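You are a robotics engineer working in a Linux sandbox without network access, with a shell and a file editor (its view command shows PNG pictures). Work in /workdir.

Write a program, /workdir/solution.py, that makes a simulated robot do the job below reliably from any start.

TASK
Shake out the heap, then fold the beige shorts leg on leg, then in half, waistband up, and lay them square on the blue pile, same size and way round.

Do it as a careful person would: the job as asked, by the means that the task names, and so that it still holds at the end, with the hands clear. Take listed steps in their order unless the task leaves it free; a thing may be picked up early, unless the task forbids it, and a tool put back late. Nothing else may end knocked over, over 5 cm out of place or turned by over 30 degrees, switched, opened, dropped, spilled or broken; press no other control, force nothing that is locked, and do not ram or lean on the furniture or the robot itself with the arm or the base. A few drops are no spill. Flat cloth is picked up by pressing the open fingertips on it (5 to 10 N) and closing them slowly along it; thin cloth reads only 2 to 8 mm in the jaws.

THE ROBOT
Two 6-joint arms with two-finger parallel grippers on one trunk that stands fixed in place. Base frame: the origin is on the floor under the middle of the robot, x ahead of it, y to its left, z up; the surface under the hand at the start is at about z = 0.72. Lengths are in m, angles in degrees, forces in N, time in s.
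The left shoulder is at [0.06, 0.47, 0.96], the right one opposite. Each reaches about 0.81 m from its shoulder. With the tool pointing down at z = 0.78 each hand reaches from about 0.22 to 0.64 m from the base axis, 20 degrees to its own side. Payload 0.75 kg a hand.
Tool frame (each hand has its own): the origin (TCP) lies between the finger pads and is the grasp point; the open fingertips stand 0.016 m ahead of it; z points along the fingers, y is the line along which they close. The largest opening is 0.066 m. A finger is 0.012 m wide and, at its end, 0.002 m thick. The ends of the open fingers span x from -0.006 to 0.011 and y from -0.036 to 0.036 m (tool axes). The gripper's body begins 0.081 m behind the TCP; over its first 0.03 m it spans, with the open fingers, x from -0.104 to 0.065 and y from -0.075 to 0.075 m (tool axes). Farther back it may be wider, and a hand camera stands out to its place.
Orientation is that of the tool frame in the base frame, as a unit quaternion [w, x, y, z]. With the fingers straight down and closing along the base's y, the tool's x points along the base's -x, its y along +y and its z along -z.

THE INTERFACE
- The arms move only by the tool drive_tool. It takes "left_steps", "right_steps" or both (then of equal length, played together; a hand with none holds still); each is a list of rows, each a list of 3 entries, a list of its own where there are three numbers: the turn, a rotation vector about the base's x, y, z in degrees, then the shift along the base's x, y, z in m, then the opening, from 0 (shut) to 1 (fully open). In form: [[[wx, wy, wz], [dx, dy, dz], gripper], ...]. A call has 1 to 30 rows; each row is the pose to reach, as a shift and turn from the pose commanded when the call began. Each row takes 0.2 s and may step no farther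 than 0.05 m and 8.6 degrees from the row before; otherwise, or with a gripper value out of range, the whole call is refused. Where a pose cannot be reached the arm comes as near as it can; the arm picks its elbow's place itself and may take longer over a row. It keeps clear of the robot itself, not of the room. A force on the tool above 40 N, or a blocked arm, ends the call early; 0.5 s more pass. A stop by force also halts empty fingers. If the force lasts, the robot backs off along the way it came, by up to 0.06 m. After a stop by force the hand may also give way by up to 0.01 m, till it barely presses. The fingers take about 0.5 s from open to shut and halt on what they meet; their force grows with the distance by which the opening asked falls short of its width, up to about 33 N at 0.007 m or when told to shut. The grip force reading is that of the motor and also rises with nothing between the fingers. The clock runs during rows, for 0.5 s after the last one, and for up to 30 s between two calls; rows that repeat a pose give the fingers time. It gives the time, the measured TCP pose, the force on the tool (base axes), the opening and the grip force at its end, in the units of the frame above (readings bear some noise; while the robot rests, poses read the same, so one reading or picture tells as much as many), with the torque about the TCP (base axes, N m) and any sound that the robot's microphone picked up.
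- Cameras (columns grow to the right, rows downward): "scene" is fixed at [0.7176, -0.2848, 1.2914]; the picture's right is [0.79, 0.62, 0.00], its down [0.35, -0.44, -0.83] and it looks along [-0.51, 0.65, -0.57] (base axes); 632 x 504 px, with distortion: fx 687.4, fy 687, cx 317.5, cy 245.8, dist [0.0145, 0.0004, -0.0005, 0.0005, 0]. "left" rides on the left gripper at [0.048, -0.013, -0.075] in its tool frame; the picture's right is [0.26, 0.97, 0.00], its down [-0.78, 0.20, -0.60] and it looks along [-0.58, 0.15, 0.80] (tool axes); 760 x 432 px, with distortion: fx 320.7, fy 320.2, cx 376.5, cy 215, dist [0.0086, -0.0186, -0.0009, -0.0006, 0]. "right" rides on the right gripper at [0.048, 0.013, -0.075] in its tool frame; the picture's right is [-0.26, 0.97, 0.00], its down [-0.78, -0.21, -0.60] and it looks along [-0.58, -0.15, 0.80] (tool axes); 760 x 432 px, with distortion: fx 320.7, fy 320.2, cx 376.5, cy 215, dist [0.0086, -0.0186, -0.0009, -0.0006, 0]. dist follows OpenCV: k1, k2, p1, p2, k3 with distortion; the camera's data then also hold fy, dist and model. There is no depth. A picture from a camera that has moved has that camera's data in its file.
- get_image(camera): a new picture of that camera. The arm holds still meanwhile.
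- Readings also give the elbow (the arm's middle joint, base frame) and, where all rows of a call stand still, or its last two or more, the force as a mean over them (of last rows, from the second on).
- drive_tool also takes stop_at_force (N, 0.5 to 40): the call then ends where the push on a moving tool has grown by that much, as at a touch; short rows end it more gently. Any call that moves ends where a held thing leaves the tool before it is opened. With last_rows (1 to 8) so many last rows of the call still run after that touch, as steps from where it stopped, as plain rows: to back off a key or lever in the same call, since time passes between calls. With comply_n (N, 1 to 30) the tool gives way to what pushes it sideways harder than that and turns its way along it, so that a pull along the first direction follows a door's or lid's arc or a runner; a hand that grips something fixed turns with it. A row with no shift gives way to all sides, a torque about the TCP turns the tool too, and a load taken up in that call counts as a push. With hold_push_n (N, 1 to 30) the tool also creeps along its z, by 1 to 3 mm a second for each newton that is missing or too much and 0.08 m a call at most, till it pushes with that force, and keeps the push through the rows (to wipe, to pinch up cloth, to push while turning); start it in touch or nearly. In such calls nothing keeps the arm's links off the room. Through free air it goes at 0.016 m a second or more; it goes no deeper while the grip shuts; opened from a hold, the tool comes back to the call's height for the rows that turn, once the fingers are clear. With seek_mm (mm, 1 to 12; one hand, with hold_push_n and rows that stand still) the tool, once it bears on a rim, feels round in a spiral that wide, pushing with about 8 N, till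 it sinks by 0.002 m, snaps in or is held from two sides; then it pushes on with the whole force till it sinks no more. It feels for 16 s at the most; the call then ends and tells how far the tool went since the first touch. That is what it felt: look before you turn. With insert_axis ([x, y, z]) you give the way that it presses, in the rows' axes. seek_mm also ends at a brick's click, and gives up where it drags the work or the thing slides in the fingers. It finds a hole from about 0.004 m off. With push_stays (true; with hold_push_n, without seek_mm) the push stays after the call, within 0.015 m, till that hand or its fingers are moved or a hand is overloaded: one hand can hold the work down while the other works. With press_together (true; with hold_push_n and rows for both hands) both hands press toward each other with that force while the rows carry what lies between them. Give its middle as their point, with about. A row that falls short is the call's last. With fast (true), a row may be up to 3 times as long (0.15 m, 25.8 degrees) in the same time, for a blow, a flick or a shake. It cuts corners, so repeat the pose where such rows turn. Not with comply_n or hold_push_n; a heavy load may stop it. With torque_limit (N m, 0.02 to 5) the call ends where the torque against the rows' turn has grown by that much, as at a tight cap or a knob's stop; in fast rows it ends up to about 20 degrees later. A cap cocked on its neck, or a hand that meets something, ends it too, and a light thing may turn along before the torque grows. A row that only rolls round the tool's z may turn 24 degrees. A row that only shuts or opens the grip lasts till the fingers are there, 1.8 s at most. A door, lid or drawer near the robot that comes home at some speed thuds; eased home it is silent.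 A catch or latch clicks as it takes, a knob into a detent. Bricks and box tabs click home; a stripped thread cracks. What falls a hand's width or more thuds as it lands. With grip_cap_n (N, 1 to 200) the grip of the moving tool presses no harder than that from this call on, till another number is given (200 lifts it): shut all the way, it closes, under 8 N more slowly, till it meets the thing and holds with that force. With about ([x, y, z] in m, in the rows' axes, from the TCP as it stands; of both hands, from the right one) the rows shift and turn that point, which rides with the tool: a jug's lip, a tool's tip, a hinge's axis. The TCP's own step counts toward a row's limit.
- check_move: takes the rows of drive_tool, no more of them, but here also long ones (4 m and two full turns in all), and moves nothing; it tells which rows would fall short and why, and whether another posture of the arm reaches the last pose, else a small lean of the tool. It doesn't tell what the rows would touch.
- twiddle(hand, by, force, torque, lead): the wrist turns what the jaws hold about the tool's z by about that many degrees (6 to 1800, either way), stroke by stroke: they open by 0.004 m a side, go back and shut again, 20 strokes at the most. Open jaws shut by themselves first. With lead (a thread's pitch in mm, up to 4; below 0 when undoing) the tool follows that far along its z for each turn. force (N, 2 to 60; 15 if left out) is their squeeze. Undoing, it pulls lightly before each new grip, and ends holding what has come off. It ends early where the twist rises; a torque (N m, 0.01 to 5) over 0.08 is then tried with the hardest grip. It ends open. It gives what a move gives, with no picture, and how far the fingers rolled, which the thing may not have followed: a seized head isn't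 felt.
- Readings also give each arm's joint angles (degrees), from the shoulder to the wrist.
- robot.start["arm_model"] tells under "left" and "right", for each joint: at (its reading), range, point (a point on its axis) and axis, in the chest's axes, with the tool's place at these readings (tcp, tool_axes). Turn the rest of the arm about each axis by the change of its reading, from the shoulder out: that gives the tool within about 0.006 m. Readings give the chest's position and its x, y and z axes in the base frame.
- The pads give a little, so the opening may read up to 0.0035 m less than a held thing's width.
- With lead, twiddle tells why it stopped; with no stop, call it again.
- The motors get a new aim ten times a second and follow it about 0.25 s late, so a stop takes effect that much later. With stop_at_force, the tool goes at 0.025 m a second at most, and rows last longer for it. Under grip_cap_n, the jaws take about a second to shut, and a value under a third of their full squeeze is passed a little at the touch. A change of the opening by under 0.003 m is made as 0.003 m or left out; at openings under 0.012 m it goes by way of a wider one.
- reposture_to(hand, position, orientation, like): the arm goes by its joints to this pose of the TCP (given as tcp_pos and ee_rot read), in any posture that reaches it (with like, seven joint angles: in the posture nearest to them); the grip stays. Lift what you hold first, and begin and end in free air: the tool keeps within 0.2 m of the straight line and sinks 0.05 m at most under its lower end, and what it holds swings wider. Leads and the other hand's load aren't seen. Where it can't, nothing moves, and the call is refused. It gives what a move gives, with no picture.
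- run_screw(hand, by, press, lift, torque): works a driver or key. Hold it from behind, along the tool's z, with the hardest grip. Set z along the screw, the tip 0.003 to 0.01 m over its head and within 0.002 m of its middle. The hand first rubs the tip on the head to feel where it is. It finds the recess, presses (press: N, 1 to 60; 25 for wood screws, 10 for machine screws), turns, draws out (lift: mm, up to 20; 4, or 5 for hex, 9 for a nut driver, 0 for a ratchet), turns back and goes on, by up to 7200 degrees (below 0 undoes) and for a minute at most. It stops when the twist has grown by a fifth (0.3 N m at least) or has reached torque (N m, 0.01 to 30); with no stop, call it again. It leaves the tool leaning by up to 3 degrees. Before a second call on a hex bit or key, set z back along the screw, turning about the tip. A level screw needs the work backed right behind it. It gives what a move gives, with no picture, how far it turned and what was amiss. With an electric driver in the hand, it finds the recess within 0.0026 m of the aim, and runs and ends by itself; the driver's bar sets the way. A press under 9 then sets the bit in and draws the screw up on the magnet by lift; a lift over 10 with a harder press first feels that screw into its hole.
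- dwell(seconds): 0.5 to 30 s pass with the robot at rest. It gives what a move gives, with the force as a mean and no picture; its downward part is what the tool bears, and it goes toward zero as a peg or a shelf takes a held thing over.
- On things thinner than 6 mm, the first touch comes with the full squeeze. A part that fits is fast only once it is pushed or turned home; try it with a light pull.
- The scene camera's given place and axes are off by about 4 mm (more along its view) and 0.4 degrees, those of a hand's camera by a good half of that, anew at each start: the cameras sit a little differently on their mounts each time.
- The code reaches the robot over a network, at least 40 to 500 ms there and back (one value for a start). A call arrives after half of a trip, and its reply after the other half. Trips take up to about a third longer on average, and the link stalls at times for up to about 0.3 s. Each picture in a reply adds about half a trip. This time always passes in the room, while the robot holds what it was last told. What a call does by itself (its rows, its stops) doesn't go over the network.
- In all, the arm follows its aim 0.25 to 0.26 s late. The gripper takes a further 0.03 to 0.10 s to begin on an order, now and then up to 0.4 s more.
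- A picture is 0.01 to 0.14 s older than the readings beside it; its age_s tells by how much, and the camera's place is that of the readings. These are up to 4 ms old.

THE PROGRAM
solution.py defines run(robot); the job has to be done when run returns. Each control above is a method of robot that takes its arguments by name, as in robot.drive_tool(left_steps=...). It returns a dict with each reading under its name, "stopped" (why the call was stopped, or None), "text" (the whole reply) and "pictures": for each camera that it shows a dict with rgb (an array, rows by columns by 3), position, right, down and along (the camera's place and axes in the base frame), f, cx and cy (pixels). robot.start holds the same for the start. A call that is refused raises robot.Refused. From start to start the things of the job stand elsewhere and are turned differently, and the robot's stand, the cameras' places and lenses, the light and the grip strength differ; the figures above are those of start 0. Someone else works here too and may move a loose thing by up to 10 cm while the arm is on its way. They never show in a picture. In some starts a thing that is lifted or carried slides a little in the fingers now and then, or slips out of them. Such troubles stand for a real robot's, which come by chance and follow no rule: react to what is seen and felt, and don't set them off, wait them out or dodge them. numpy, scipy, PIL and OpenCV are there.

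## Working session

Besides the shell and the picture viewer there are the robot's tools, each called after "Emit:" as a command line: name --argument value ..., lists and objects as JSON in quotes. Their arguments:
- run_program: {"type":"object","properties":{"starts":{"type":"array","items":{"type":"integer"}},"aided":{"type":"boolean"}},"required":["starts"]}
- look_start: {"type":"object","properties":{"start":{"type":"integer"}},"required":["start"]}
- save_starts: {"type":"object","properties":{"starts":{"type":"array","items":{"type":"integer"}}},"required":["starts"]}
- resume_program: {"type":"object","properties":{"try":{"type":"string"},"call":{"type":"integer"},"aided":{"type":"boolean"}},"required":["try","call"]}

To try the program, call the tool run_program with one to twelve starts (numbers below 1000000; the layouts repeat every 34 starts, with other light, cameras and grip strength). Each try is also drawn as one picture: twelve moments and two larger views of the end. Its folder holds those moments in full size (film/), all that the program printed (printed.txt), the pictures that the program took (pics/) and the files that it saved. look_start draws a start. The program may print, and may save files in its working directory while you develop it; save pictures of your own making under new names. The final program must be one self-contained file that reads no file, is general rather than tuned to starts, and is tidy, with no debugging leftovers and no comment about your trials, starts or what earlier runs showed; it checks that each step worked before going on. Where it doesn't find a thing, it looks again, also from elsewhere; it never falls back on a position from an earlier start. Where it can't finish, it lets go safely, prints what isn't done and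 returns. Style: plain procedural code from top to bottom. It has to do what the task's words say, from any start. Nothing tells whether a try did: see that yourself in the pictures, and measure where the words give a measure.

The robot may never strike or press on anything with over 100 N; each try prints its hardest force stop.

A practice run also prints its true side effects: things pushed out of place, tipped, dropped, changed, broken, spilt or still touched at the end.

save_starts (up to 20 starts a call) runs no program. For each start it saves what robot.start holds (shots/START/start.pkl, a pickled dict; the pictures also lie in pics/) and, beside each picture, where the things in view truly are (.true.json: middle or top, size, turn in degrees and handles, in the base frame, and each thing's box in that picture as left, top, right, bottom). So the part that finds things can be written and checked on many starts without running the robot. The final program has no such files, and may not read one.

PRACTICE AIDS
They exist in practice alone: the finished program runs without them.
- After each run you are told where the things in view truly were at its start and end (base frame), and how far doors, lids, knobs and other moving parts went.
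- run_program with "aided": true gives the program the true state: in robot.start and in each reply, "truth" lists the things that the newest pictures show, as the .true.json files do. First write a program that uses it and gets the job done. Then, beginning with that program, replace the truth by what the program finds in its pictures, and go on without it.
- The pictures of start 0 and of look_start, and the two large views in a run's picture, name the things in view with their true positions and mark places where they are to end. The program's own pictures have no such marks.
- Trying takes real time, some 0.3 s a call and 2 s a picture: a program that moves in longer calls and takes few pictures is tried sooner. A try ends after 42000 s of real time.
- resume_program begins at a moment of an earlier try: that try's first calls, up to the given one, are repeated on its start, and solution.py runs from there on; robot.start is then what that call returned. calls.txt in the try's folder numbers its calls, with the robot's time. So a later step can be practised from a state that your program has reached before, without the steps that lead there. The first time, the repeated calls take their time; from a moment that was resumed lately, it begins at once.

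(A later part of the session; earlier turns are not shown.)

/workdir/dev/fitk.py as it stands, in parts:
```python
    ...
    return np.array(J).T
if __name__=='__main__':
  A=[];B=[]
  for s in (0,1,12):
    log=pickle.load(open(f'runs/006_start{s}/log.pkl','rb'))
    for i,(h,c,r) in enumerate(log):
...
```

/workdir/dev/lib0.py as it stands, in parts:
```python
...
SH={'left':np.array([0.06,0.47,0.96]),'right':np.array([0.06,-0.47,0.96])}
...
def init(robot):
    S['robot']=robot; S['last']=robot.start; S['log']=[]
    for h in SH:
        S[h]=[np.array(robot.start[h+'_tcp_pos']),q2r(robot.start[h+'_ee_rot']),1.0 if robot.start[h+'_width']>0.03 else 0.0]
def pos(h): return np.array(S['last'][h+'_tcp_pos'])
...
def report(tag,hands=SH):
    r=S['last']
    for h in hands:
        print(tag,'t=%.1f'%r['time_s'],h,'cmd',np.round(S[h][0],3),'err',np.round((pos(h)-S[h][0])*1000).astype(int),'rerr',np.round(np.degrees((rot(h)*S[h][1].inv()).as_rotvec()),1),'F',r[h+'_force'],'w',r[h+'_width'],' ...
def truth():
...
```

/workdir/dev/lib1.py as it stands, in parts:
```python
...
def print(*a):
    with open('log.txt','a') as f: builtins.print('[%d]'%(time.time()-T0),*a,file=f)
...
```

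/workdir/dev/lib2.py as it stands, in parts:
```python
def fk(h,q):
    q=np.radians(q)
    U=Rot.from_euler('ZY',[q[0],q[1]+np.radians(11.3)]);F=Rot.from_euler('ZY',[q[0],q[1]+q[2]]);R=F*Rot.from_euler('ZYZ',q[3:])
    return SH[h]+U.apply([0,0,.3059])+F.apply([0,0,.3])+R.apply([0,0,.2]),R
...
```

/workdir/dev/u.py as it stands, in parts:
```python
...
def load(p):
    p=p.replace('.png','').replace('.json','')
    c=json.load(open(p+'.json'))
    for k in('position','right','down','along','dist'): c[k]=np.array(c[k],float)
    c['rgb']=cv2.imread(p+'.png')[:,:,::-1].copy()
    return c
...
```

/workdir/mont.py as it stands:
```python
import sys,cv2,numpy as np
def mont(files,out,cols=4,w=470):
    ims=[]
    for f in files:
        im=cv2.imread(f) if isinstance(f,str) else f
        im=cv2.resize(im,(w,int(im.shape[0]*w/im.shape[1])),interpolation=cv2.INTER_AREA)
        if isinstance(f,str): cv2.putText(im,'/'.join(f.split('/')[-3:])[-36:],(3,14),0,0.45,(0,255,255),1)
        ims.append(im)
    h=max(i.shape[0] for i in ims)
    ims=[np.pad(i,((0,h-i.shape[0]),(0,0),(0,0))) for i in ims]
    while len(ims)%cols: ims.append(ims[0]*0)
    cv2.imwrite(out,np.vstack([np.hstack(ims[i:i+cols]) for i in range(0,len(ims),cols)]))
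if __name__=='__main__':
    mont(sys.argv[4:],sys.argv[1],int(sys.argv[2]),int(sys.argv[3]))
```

```bash
cd /workdir; python3 mont.py tmp/a.png 3 640 $(ls runs/008_start26/pics/*.png | tail -n +4 | sed -n '1,4p;6p;8p') $(ls runs/008_start18/pics/*.png | tail -n +4| sed -n '1,2p;5,6p;8,9p')
```

```text
(no output)
```

View /workdir/tmp/a.png

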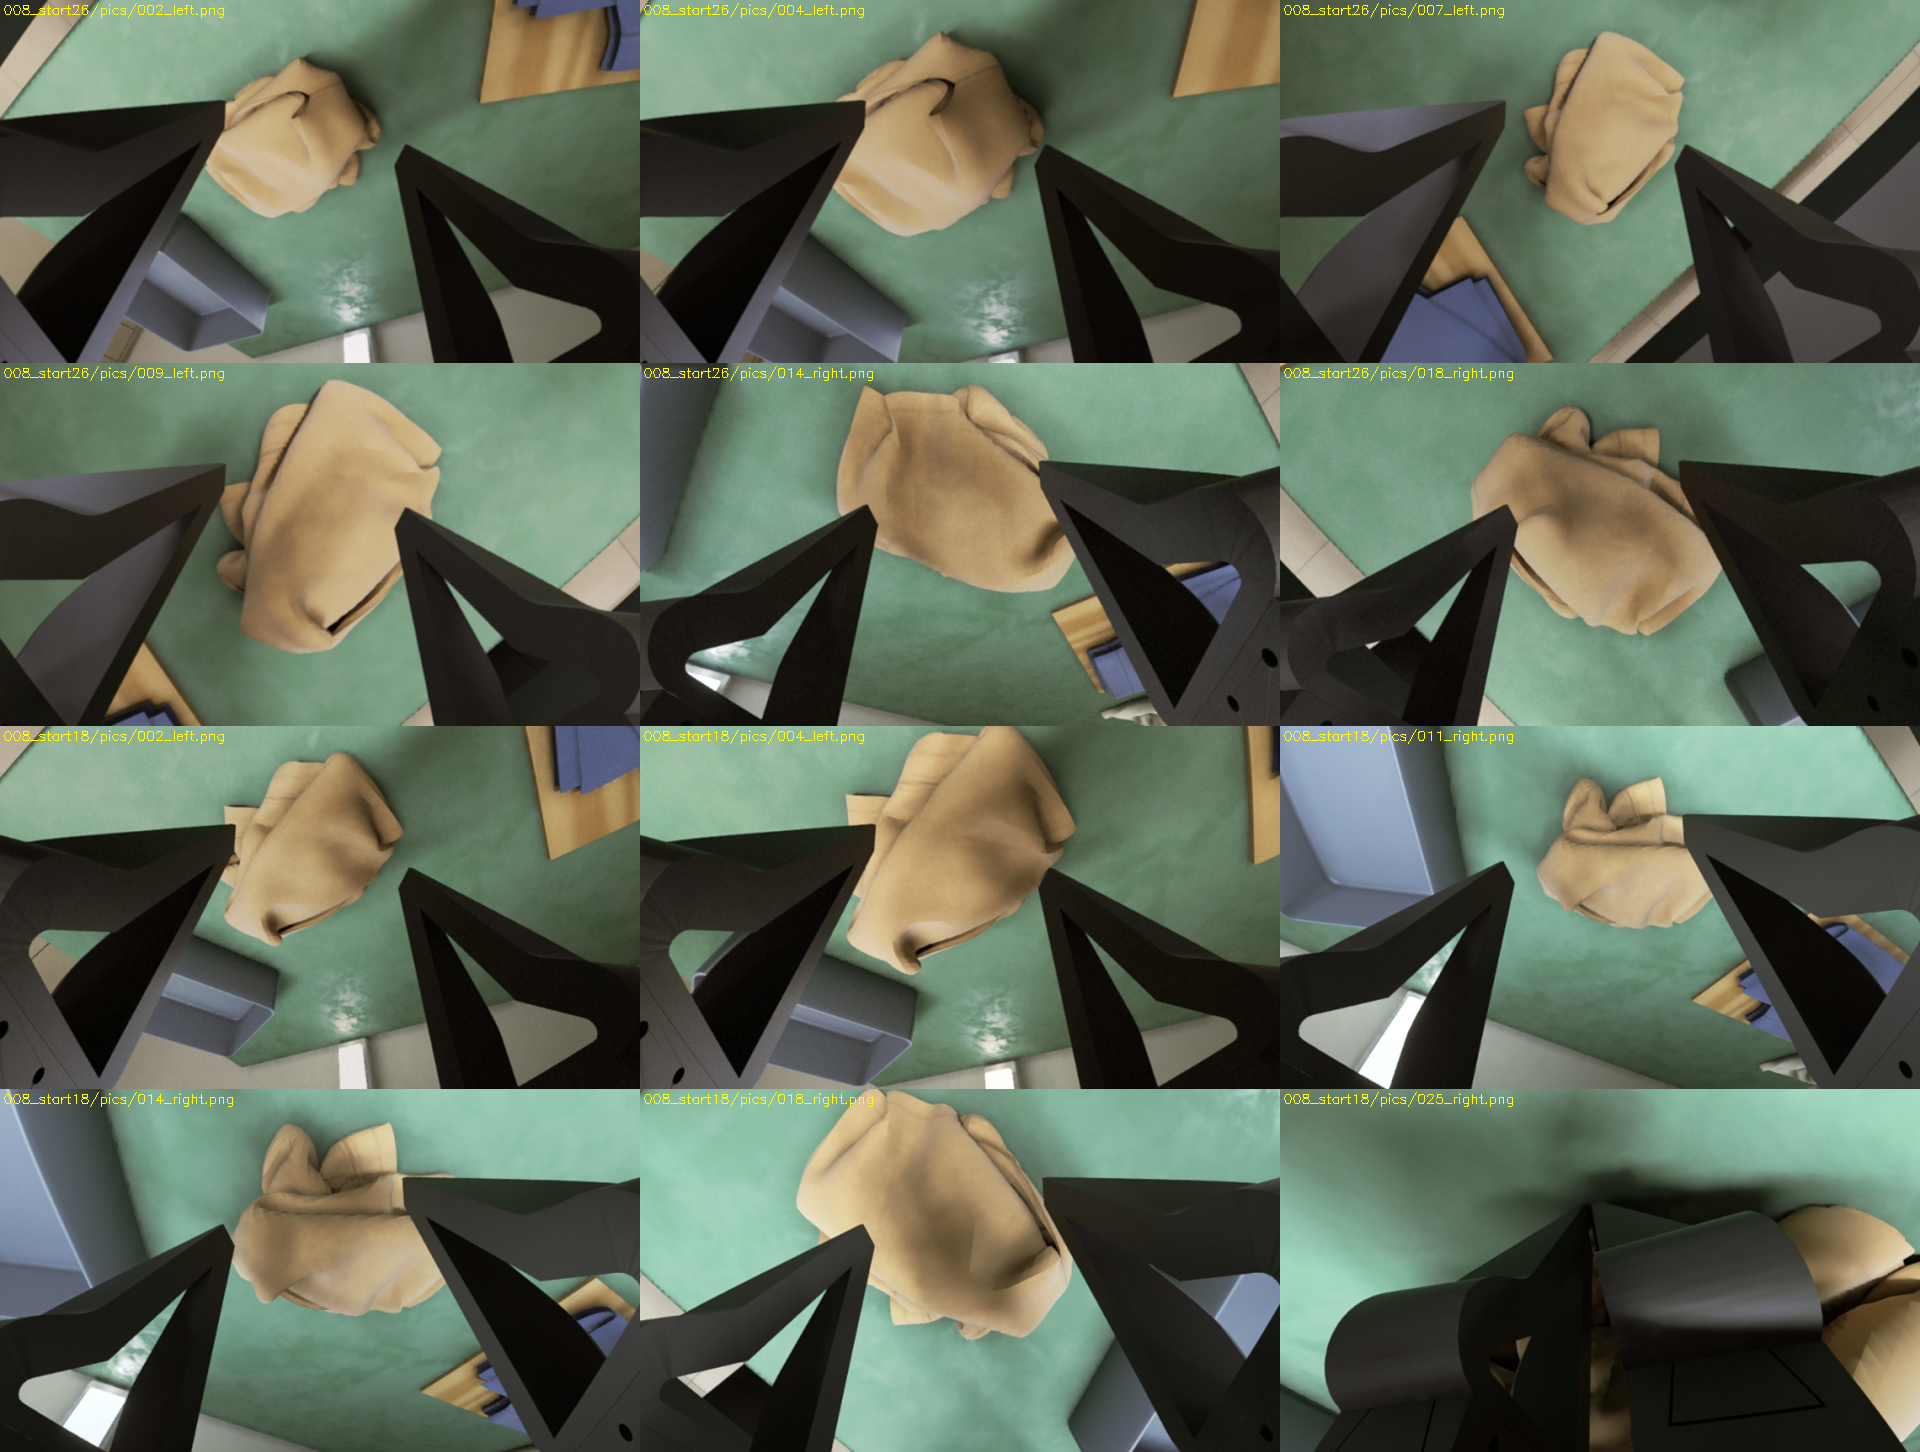

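```bash
cd /workdir; cat > dev/cal.py <<'E'
import sys;sys.path.insert(0,'dev')
from u import *
exec(open('dev/lib0.py').read()); exec(open('dev/lib2.py').read())
from scipy.optimize import least_squares
np.set_printoptions(precision=2,suppress=True,linewidth=200)
def fingers(h):
    m=np.zeros((432,760),np.uint8)
    cv2.fillPoly(m,[np.array([(0,135),(280,113),(280,150),(135,432),(0,432)]),np.array([(473,195),(488,167),(700,275),(760,290),(760,432),(524,432)])],1)
    m=cv2.dilate(m,np.ones((41,41),np.uint8))
    return m[:,::-1] if h=='right' else m
def rays(c,uv):
    K=np.array([[c['f'],0,c['cx']],[0,c['fy'],c['cy']],[0,0,1]])
    n=cv2.undistortPoints(np.array(uv,float).reshape(-1,1,2),K,c['dist']).reshape(-1,2)
    d=n[:,:1]*c['right']+n[:,1:]*c['down']+c['along']; return d/np.linalg.norm(d,axis=1)[:,None]
def edges(c,h):
    im=cv2.GaussianBlur(c['rgb'].astype(np.float32),(0,0),1.0)+4
    g=((im[...,1]>1.13*im[...,0])&(im[...,1]>1.0*im[...,2])&(im[...,1]>40)).astype(np.uint8)
    g=cv2.morphologyEx(g,cv2.MORPH_OPEN,np.ones((3,3),np.uint8))
    f=fingers(h) if h!='scene' else g*0; P=[];Q=[]
    for k in cv2.findContours(g,cv2.RETR_LIST,cv2.CHAIN_APPROX_NONE)[0]:
        k=k[:,0]
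        if len(k)<100: continue
        t=np.roll(k,-6,0)-np.roll(k,6,0)
        s=(f[k[:,1],k[:,0]]==0)&(k[:,0]>3)&(k[:,1]>3)&(k[:,0]<g.shape[1]-4)&(k[:,1]<g.shape[0]-4)&(np.arange(len(k))%5==0)
        P.append(k[s]);Q.append((k+t*0.1)[s])
    return rays(c,np.vstack(P)),rays(c,np.vstack(Q))
def rect(cx,cy,a,b,yaw,z):
    R=Rot.from_euler('z',yaw,degrees=True); k=R.apply([[-a/2,-b/2,0],[a/2,-b/2,0],[a/2,b/2,0],[-a/2,b/2,0]])+[cx,cy,z]; return [(k[i],k[(i+1)%4]) for i in range(4)]
def match(o,d,d2,segs,tol):
    best=np.full(len(d),tol);idx=np.full(len(d),-1); nn=np.cross(d,d2); nn/=np.linalg.norm(nn,axis=1)[:,None]+1e-12
    for i,(a,b) in enumerate(segs):
        n=np.cross(a-o,b-o);n/=np.linalg.norm(n); e=abs(d@n)
        s=(e<best)&(np.cross(a-o,d)@n>0)&(np.cross(d,b-o)@n>0)&(abs(nn@n)>0.97)
        best[s]=e[s];idx[s]=i
    return idx
def resid(o,d,idx,segs):
    A=np.array(segs);n=np.cross(A[:,0]-o,A[:,1]-o);n/=np.linalg.norm(n,axis=1)[:,None]
    return (d[idx>=0]*n[idx[idx>=0]]).sum(1)
if __name__=='__main__':
 for s,yr in ((0,-0.45),(1,-0.45),(12,-0.55)):
  th={x['name']:x for c in('scene','left','right') for x in json.load(open(f'shots/{s}/pics/000_{c}.true.json'))['things']}; b=th['pile board']
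  log=pickle.load(open(f'runs/006_start{s}/log.pkl','rb')); files=sorted(glob.glob(f'runs/006_start{s}/pics/*.png'))[3:]
  for H in SH:
    V=[]
    for (h,c,r),f in zip(log,files):
        if h!=H: continue
        c=load(f); q=np.array(r[h+'_joint angles'])[[0,1,3,4,5,6]]*([-1,1,1,-1,1,-1] if h=='left' else 1); V.append((c,q,*edges(c,h),np.array(r[h+'_tcp_pos'])))
    def segs(x): return rect(x[0]+x[2]/2,x[1]+x[3]/2,x[2],x[3],0,0.72)+rect(*b['centre'][:2],0.34,0.31,b['yaw'],0.726)
    def cam(v,x):
        c,q,d,d2,_=v; p0,R0=fk(H,q);p1,R1=fk(H,q+x[4:10]); D=R1*R0.inv()
        return p1+D.apply(c['position']-p0),D.apply(d),D.apply(d2)
    x0=np.r_[0.185,yr,0.8,1.5,np.zeros(6)];x=x0.copy(); sig=np.r_[.02,.1,.02,.05,1,1,1,3,3,3]
    for tol in (0.15,0.1,0.06,0.04,0.03):
        I=[match(*cam(v,x),segs(x),tol) for v in V]
        f=lambda x:np.concatenate([resid(*cam(v,x)[:2],i,segs(x))/(tol/3) for v,i in zip(V,I)]+[(x-x0)/sig*0.5])
        x=least_squares(f,x,loss='cauchy').x
    print(s,H,'table',np.round(x[:4]*1000),'off',x[4:],'med deg',np.degrees(np.median(abs(f(x)))*tol/3).round(2))
    for v,i in zip(V,I):
        o,d,d2=cam(v,x); w=np.zeros(3)
        for tol in (0.04,0.02):
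            D=Rot.from_rotvec(w); i=match(o,D.apply(d),D.apply(d2),segs(x),tol)
            g=lambda w:np.r_[resid(o,Rot.from_rotvec(w).apply(d),i,segs(x))/0.005,w/0.02]
            w=least_squares(g,w,loss='cauchy').x
        if s==12 or H=='left' and s==0: print('    ',v[1].round(),np.degrees(w),np.bincount(i+1,minlength=9)[1:],np.degrees(np.median(abs(g(w)))*.005).round(2),((fk(H,v[1]+x[4:10])[0]-fk(H,v[1])[0])*1000).round())
E
python3 dev/cal.py
```

```text
0 left table [ 187. -404.  789. 1450.] off [-0.02  1.49 -1.3   0.84  0.75  1.6 ] med deg 0.27
     [-26.  -6.  90.   0. 111.   3.] [-0.41 -0.24 -0.37] [ 0 15  0 60 32 31  9 33] 0.11 [ 6.  0. -1.]
     [-39.   3.  62.  -0. 115.   1.] [-0.09 -0.09 -0.1 ] [ 8 55  0 27  0 25 38  0] 0.19 [ 5. -1. -3.]
     [ -4.  -5. 109.  -2. 100.  -4.] [-0.38 -0.16 -0.1 ] [  0   0   2 110  49  29  39   7] 0.08 [ 5.  3. -1.]
     [-24.   7.  74.   0.  90. -74.] [ 0.35  0.04 -0.19] [ 0 44 21 47 39 37 23  1] 0.11 [ 5.  1. -4.]
     [ -22.    6.   63.    2.   79. -132.] [-0.32  0.29  0.13] [ 0 19 11 19  8 14 28 25] 0.1 [ 6.  1. -5.]
     [  -8.    4.   69.   -1.   64. -158.] [-0.14  0.37 -0.37] [ 0 62  0  0 20 32 28 22] 0.13 [ 6.  2. -5.]
     [ -27.    7.   54.    0.   76. -162.] [ 0.3   0.42 -0.69] [ 5 32  0 21 14 23 10  7] 0.07 [ 6. -0. -6.]
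     [  -3.   21.   76.    2.   61. -163.] [-0.08 -0.82 -0.26] [ 0  0  0  0 37 23  0 17] 0.11 [ 4.  2. -7.]
     [-24.   9.  73.   1.  90. -74.] [ 0.37  0.01 -0.16] [ 0 41 21 46 39 37 24  1] 0.1 [ 5.  1. -4.]
     [-38.   8. 110.   1.  62. -88.] [ 0.24 -0.46  1.7 ] [ 0 11  2 41  2 33 30  0] 0.18 [ 4. -0. -4.]
     [-32. -17. 139.   0.  58. -42.] [ 0.73 -0.16  0.19] [ 0 21  0 48 71 40 18  4] 0.06 [ 5. -0. -0.]
     [-27.  -7.  92.   0. 110.   3.] [-0.36 -0.2  -0.36] [ 0 14  0 57 33 31 10 33] 0.11 [ 6.  0. -1.]
0 right table [ 177. -417.  797. 1500.] off [-1.34 -1.14  1.08  3.85  1.61 -3.73] med deg 0.07
1 left table [ 185. -416.  751. 1380.] off [ 0.65 -2.44  2.62 -1.35 -2.19 -2.57] med deg 0.43
1 right table [ 158. -423.  768. 1500.] off [ 0.93 -1.41  1.75 -2.6   1.68 -0.42] med deg 0.08
12 left table [ 188. -480.  768. 1416.] off [ 2.17  4.88 -3.   -4.8   1.61  1.15] med deg 0.22
     [-27.  -7.  90.  -0. 111.   3.] [ 0.13  0.08 -0.08] [ 0  0  0 62 52 39 22 25] 0.08 [ 12. -11.  -9.]
     [-38.   3.  62.  -1. 116.   1.] [ 0.15  0.23 -0.25] [ 2 34  0 29  0 31 33 22] 0.14 [ 13. -11. -15.]
     [ -3.  -4. 109.  -2. 100.  -3.] [-0.15  0.05  0.08] [  0   0   0 110  40   7  37  22] 0.08 [13. -7. -7.]
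     [-23.   7.  75.  -0.  89. -73.] [ 0.15 -0.38  0.39] [ 0 40 21 45 38  8 44 12] 0.14 [ 13.  -6. -20.]
     [ -22.    5.   64.    2.   78. -132.] [-0.1   0.07  0.03] [ 0 19  8 21 11  3 30 26] 0.15 [ 17.  -4. -24.]
     [  -8.    3.   71.   -0.   63. -158.] [-0.18  0.18  0.36] [ 0 66  4  0 16  0 33 37] 0.1 [ 19.   2. -24.]
     [ -27.    6.   56.    1.   74. -162.] [-0.03  0.26 -0.61] [27 39  0 30 22 31 24 19] 0.16 [ 19.  -6. -25.]
     [  -3.   21.   76.    2.   60. -163.] [-0.24 -0.95  0.06] [ 0  0  0  0 42  0  0 32] 0.06 [  9.   6. -29.]
     [-23.   8.  74.  -0.  89. -74.] [ 0.15 -0.38  0.4 ] [ 0 36 24 45 38  6 44 13] 0.13 [ 12.  -5. -20.]
     [-38.   7. 112.   1.  61. -88.] [-0.53  0.74 -1.33] [ 0  0  0 38 22  0 18 31] 0.13 [  6.  -5. -17.]
     [-33. -17. 139.  -0.  58. -43.] [ 1.14 -0.58 -0.4 ] [ 0  0  0 61 32 18  9  0] 0.05 [  5. -10.  -6.]
     [-26.  -8.  92.  -0. 111.   3.] [ 0.12  0.09 -0.04] [ 0  0  0 62 51 40 23 24] 0.08 [ 12. -11.  -8.]
12 right table [ 190. -518.  803. 1500.] off [ 0.04 -0.17 -0.48  0.69  0.02  2.17] med deg 0.08
     [ 27.  -6.  92.   0. 111.  -2.] [ 0.05 -0.09 -0.05] [29  5  0 78  0  0  0  0] 0.05 [-0.  3.  3.]
     [ 39.   3.  62.   1. 115.  -1.] [ 0.11 -0.15  0.11] [39 54  0 32  1  1  0  0] 0.04 [-2.  2.  3.]
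     [  3.  -5. 110.   2. 100.   3.] [-0.01 -0.04 -0.01] [70  0  0 41  0  0  0  0] 0.05 [2. 3. 3.]
     [24.  7. 74.  0. 90. 73.] [-0.08  0.12  0.04] [65 17  0 24  0  0  0  0] 0.04 [-0.  3.  4.]
     [ 22.   6.  64.  -2.  78. 132.] [-0.06  0.13 -0.17] [38 18  0 11  0  0  0  0] 0.03 [-1.  2.  5.]
     [  8.   4.  70.   1.  63. 158.] [-0.06  0.1  -0.05] [73 32  0  0  0  4  2  0] 0.04 [-1.  2.  5.]
     [ 27.   6.  56.  -1.  74. 162.] [-0.02  0.1   0.33] [29 35  0 22 11 22 22  8] 0.09 [-2.  2.  5.]
     [  3.  21.  76.  -2.  59. 164.] [ 0.   -0.01 -0.03] [85  0  0  0  0  0  0  0] 0.04 [1. 3. 5.]
     [23.  8. 74.  0. 89. 74.] [-0.04  0.08  0.05] [64 19  0 25  0  0  0  0] 0.04 [-0.  3.  4.]
     [ 37.   7. 111.  -1.  61.  88.] [0.13 0.2  0.09] [47  0  0 40  0  0  0  0] 0.03 [1. 4. 3.]
     [ 33. -17. 139.   0.  57.  42.] [0.01 0.12 0.05] [47  0  0 27  0  0  0  0] 0.03 [1. 3. 3.]
     [ 27.  -7.  91.   0. 111.  -2.] [-0.01 -0.05 -0.04] [29 10  0 77  0  0  0  0] 0.05 [-0.  3.  3.]
```

```bash
cd /workdir && ls . dev runs && cat dev/lib0.py dev/lib1.py dev/lib2.py
```

```text
.:
dev
mont.py
pics
runs
shots
solution.py
start0
tmp

dev:
cal.py
e1.py
e2.py
e3.py
e4.py
e5.py
fitk.py
ids.py
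lib0.py
lib1.py
lib2.py
mock.py
u.py

runs:
002_start1
004_start0
005_start0
006_start0
006_start1
006_start12
007_start0
007_start1
007_start10
007_start12
007_start14
007_start18
007_start26
007_start27
007_start3
007_start31
007_start4
007_start8
008_start0
008_start1
008_start10
008_start12
008_start14
008_start18
008_start26
008_start27
008_start3
008_start31
008_start4
008_start8
import time, pickle
import numpy as np, cv2
from scipy.spatial.transform import Rotation as Rot, Slerp
TABLE=0.72
SH={'left':np.array([0.06,0.47,0.96]),'right':np.array([0.06,-0.47,0.96])}
S={}
def q2r(q): return Rot.from_quat([q[1],q[2],q[3],q[0]])
def r2q(r):
    q=r.as_quat(); return [float(q[3]),float(q[0]),float(q[1]),float(q[2])]
DOWN=q2r([0,0,1,0])
def orient(yaw=0,tilt=0,tdir=None):
    if tdir is None: tdir=yaw
    a=np.radians(tdir)
    return Rot.from_rotvec(np.radians(tilt)*np.array([np.sin(a),-np.cos(a),0]))*Rot.from_euler('z',yaw,degrees=True)*DOWN
def azim(h,p): return np.degrees(np.arctan2(p[1]-SH[h][1],p[0]-SH[h][0]))
def init(robot):
    S['robot']=robot; S['last']=robot.start; S['log']=[]
    for h in SH:
        S[h]=[np.array(robot.start[h+'_tcp_pos']),q2r(robot.start[h+'_ee_rot']),1.0 if robot.start[h+'_width']>0.03 else 0.0]
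def pos(h): return np.array(S['last'][h+'_tcp_pos'])
def rot(h): return q2r(S['last'][h+'_ee_rot'])
def report(tag,hands=SH):
    r=S['last']
    for h in hands:
        print(tag,'t=%.1f'%r['time_s'],h,'cmd',np.round(S[h][0],3),'err',np.round((pos(h)-S[h][0])*1000).astype(int),'rerr',np.round(np.degrees((rot(h)*S[h][1].inv()).as_rotvec()),1),'F',r[h+'_force'],'w',r[h+'_width'],'g',r[h+'_grasp_force'],'q',r[h+'_joint angles'],r['stopped'] or '')
def truth():
    for t in S['last'].get('truth',[]) or []:
        if isinstance(t,dict) and t['name'].startswith('beige'): print('   TRUTH',{k:v for k,v in t.items() if k not in('name','box')})
def move(left=None,right=None,step=0.04,turn=8,hold=0,**kw):
    """left/right: list of (pos,rot,grip) waypoints, None entries keep"""
    ways={h:w for h,w in (('left',left),('right',right)) if w is not None}
    ways={h:(w if isinstance(w,list) else [w]) for h,w in ways.items()}
    cur={h:list(S[h]) for h in ways}; path={h:[] for h in ways}
    for k in range(len(next(iter(ways.values())))):
        tg={h:[cur[h][i] if ways[h][k][i] is None else ways[h][k][i] for i in range(3)] for h in ways}
        n=1
        for h in ways:
            tg[h][0]=np.array(tg[h][0],float)
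            n=max(n,np.linalg.norm(tg[h][0]-cur[h][0])/step,np.degrees((tg[h][1]*cur[h][1].inv()).magnitude())/turn, ways[h][k][3] if len(ways[h][k])>3 else 1)
        n=int(np.ceil(n-1e-9))
        for h in ways:
            rv=(tg[h][1]*cur[h][1].inv()).as_rotvec()
            for i in range(1,n+1):
                s=i/n
                path[h].append([cur[h][0]+(tg[h][0]-cur[h][0])*s,Rot.from_rotvec(rv*s)*cur[h][1],cur[h][2]+(tg[h][2]-cur[h][2])*s])
        cur=tg
    for h in ways: path[h]+=[path[h][-1]]*hold
    N=len(next(iter(path.values())))
    for a in range(0,N,30):
        args={h+'_steps':[[np.degrees((p[1]*S[h][1].inv()).as_rotvec()).tolist(),(p[0]-S[h][0]).tolist(),float(np.clip(p[2],0,1))] for p in path[h][a:a+30]] for h in ways}
        r=S['robot'].drive_tool(**args,**kw); S['last']=r
        for h in ways: S[h]=list(path[h][a:a+30][-1])
        short=[(k,v) for k,v in r.items() if 'reach' in k]
        if r['stopped'] or short:
            print('STOPPED',r['stopped'],short)
            for h in ways: S[h][0]=pos(h); S[h][1]=rot(h)
            break
    return r
def snap(c):
    r=S['robot'].get_image(camera=c)
    if 'truth' in r: S['last']['truth']=r['truth']
    return r['pictures'][c]
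def ik(h,p,R):
    """joint angles (pan, lift, elbow, roll, pitch, twist) or None; pan as azimuth"""
    M=R.as_matrix(); w=np.asarray(p)-0.2*M[:,2]-SH[h]
    pan=np.arctan2(w[1],w[0]); r=np.hypot(w[0],w[1]); d=np.hypot(r,w[2]); a,b=0.3059,0.30
    if d>a+b-0.002: return None
    bend=np.pi-np.arccos((a*a+b*b-d*d)/(2*a*b))
    up=np.arctan2(r,w[2])-np.arccos((a*a+d*d-b*b)/(2*a*d))
    F=Rot.from_euler('ZY',[pan,up+bend])
    e=(F.inv()*R).as_euler('ZYZ',degrees=True)
    if abs(e[0])>100: e=np.array([e[0]-np.sign(e[0])*180,-e[1],e[2]-np.sign(e[2])*180])
    return np.array([np.degrees(pan),np.degrees(up)-11.3,np.degrees(bend)+11.3,*e])
def ok(h,p,R):
    q=ik(h,p,R)
    return q is not None and -100<q[1]<68 and q[2]<170 and -100<q[4]<122 and abs(q[5])<172
import builtins
T0=time.time()
def print(*a):
    with open('log.txt','a') as f: builtins.print('[%d]'%(time.time()-T0),*a,file=f)
OTHER={'left':'right','right':'left'}; SG={'left':1,'right':-1}
def report(tag,hands=SH):
    r=S['last']
    for h in hands:
        print(tag,'t=%.1f'%r['time_s'],h,'pos',np.round(pos(h),3),'err',np.round((pos(h)-S[h][0])*1000).astype(int),'F',r[h+'_force'],'w',r[h+'_width'],'g',r[h+'_grasp_force'])
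def truth(show=True):
    for t in S['last'].get('truth',[]) or []:
        if t['name'].startswith('beige'):
            S['T']=t
            if show: print('   TRUTH own',t['own_corners'],'neck',t['neck'],'c',t['centre'],'top',t['top_z'],'open',t['lies_open'],{k:v for k,v in t.items() if k not in('name','box','own_corners','neck','centre','top_z','lies_open','corners')})
            return t
    print('   no truth'); return S['T']
def wrap(a): return (a+180)%360-180
def grasp_rot(h,p,close,prefer=None,min_lean=0):
    """tool whose fingers close along direction close (deg), leaning about that line as reach needs"""
    a=azim(h,p); yaw=close+90
    prefer=a if prefer is None else prefer
    if abs(wrap(yaw-prefer))>90: yaw+=180
    tdir=yaw if abs(wrap(yaw-a))<90 else yaw+180
    for lean in range(min_lean,56,5):
        R=orient(yaw,lean,tdir)
        if ok(h,[p[0],p[1],0.722],R) and ok(h,[p[0]+.01*np.cos(np.radians(a)),p[1]+.01*np.sin(np.radians(a)),0.73],R): return R
    return None
def best_rot(h,p,close,**kw):
    for d in (0,10,-10,20,-20,30,-30,45,-45,60,-60,75,-75,90):
        R=grasp_rot(h,p,close+d,**kw)
        if R is not None: return R
    print('UNREACHABLE',h,p); return orient(azim(h,p),45)
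def tipz(R):
    M=R.as_matrix(); return -min(M[2,2]*0.016+M[2,0]*0.011,M[2,2]*0.016-M[2,0]*0.006)
def pinch(spec,opening=0.8,push=6,hover=0.08,base=TABLE,nclose=5,shots=True):
    """spec: hand -> (xy,R)"""
    tg={}
    for h,(p,R) in spec.items():
        tg[h]=np.array([p[0],p[1],base+tipz(R)])-0.016*R.as_matrix()[:,2]*[1,1,0]
    move(**{h:[(tg[h]+[0,0,hover],spec[h][1],opening),(tg[h]+[0,0,0.014],None,opening,3)] for h in spec},step=0.049,turn=8.4)
    report('hover',spec)
    move(**{h:(None,None,opening,4) for h in spec},hold_push_n=push,insert_axis=[0,0,-1]); report('press',spec)
    if shots:
        for h in spec: snap(h)
    move(**{h:(None,None,0,nclose) for h in spec},hold_push_n=push,insert_axis=[0,0,-1]); report('shut',spec)
    for h in spec: S[h][0][2]=pos(h)[2]-0.006
def shake(hands,amp=(0,0,-0.1),n=2):
    w={h:[(S[h][0]+np.array(amp)*k,None,None) for _ in range(n) for k in (1,0)] for h in hands}
    move(**w,step=0.149,fast=True,hold=1); report('shake',hands)
def look_rot(h,p,target,roll=0):
    """tool pose at p so that target shows above the fingertips"""
    d=np.array(target)-p; yaw=np.degrees(np.arctan2(d[1],d[0])); el=np.degrees(np.arctan2(np.hypot(d[0],d[1]),-d[2]))
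    return orient(yaw,el-22)
def fk(h,q):
    q=np.radians(q)
    U=Rot.from_euler('ZY',[q[0],q[1]+np.radians(11.3)]);F=Rot.from_euler('ZY',[q[0],q[1]+q[2]]);R=F*Rot.from_euler('ZYZ',q[3:])
    return SH[h]+U.apply([0,0,.3059])+F.apply([0,0,.3])+R.apply([0,0,.2]),R
def radial(h,p,tilt=0,twist=0):
    """tool leaning outward in the arm's plane; twist turns it counter-clockwise seen from above"""
    return orient(azim(h,p)+twist,tilt,azim(h,p))
def params(h,p,R):
    a=Rot.from_euler('z',azim(h,p),degrees=True)
    return (a.inv()*R*DOWN.inv()).as_euler('YXZ',degrees=True)
def unparams(h,p,e):
    return Rot.from_euler('z',azim(h,p),degrees=True)*Rot.from_euler('YXZ',e,degrees=True)*DOWN
def between(h,A,B,s):
    p=A[0]+(B[0]-A[0])*s; ea,eb=params(h,*A[:2]),params(h,*B[:2]); e=ea+(eb-ea)*s
    return [p,unparams(h,p,e),A[2]+(B[2]-A[2])*s]
def move(left=None,right=None,step=0.048,turn=8.3,hold=0,**kw):
    ways={h:w for h,w in (('left',left),('right',right)) if w is not None}
    ways={h:(w if isinstance(w,list) else [w]) for h,w in ways.items()}
    cur={h:list(S[h]) for h in ways}; path={h:[] for h in ways}
    if step>0.05 or turn>8.6: kw['fast']=True
    for k in range(len(next(iter(ways.values())))):
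        tg={h:[cur[h][i] if ways[h][k][i] is None else ways[h][k][i] for i in range(3)] for h in ways}
        n=1
        for h in ways:
            tg[h][0]=np.array(tg[h][0],float)
            n=max(n,np.linalg.norm(tg[h][0]-cur[h][0])/step,np.degrees((tg[h][1]*cur[h][1].inv()).magnitude())/turn, ways[h][k][3] if len(ways[h][k])>3 else 1)
        n=int(np.ceil(n-1e-9))
        while True:
            seg={h:[between(h,cur[h],tg[h],i/n) for i in range(n+1)] for h in ways}
            if all(np.degrees((a[1]*b[1].inv()).magnitude())<=turn+.1 for s in seg.values() for a,b in zip(s,s[1:])): break
            n+=1
        for h in ways: path[h]+=seg[h][1:]
        cur=tg
    for h in ways: path[h]+=[path[h][-1]]*hold
    N=len(next(iter(path.values())))
    for a in range(0,N,30):
        args={h+'_steps':[[np.round(np.degrees((p[1]*S[h][1].inv()).as_rotvec()),4).tolist(),np.round(p[0]-S[h][0],6).tolist(),float(np.clip(p[2],0,1))] for p in path[h][a:a+30]] for h in ways}
        r=S['robot'].drive_tool(**args,**kw); S['last']=r
        for h in ways: S[h]=list(path[h][a:a+30][-1])
        short=[(k[:5],v) for k,v in r.items() if 'reach' in k]
        if r['stopped'] or short:
            print('STOPPED',r['stopped'],short)
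            for h in ways: S[h][0]=pos(h); S[h][1]=rot(h)
            break
    return r
```

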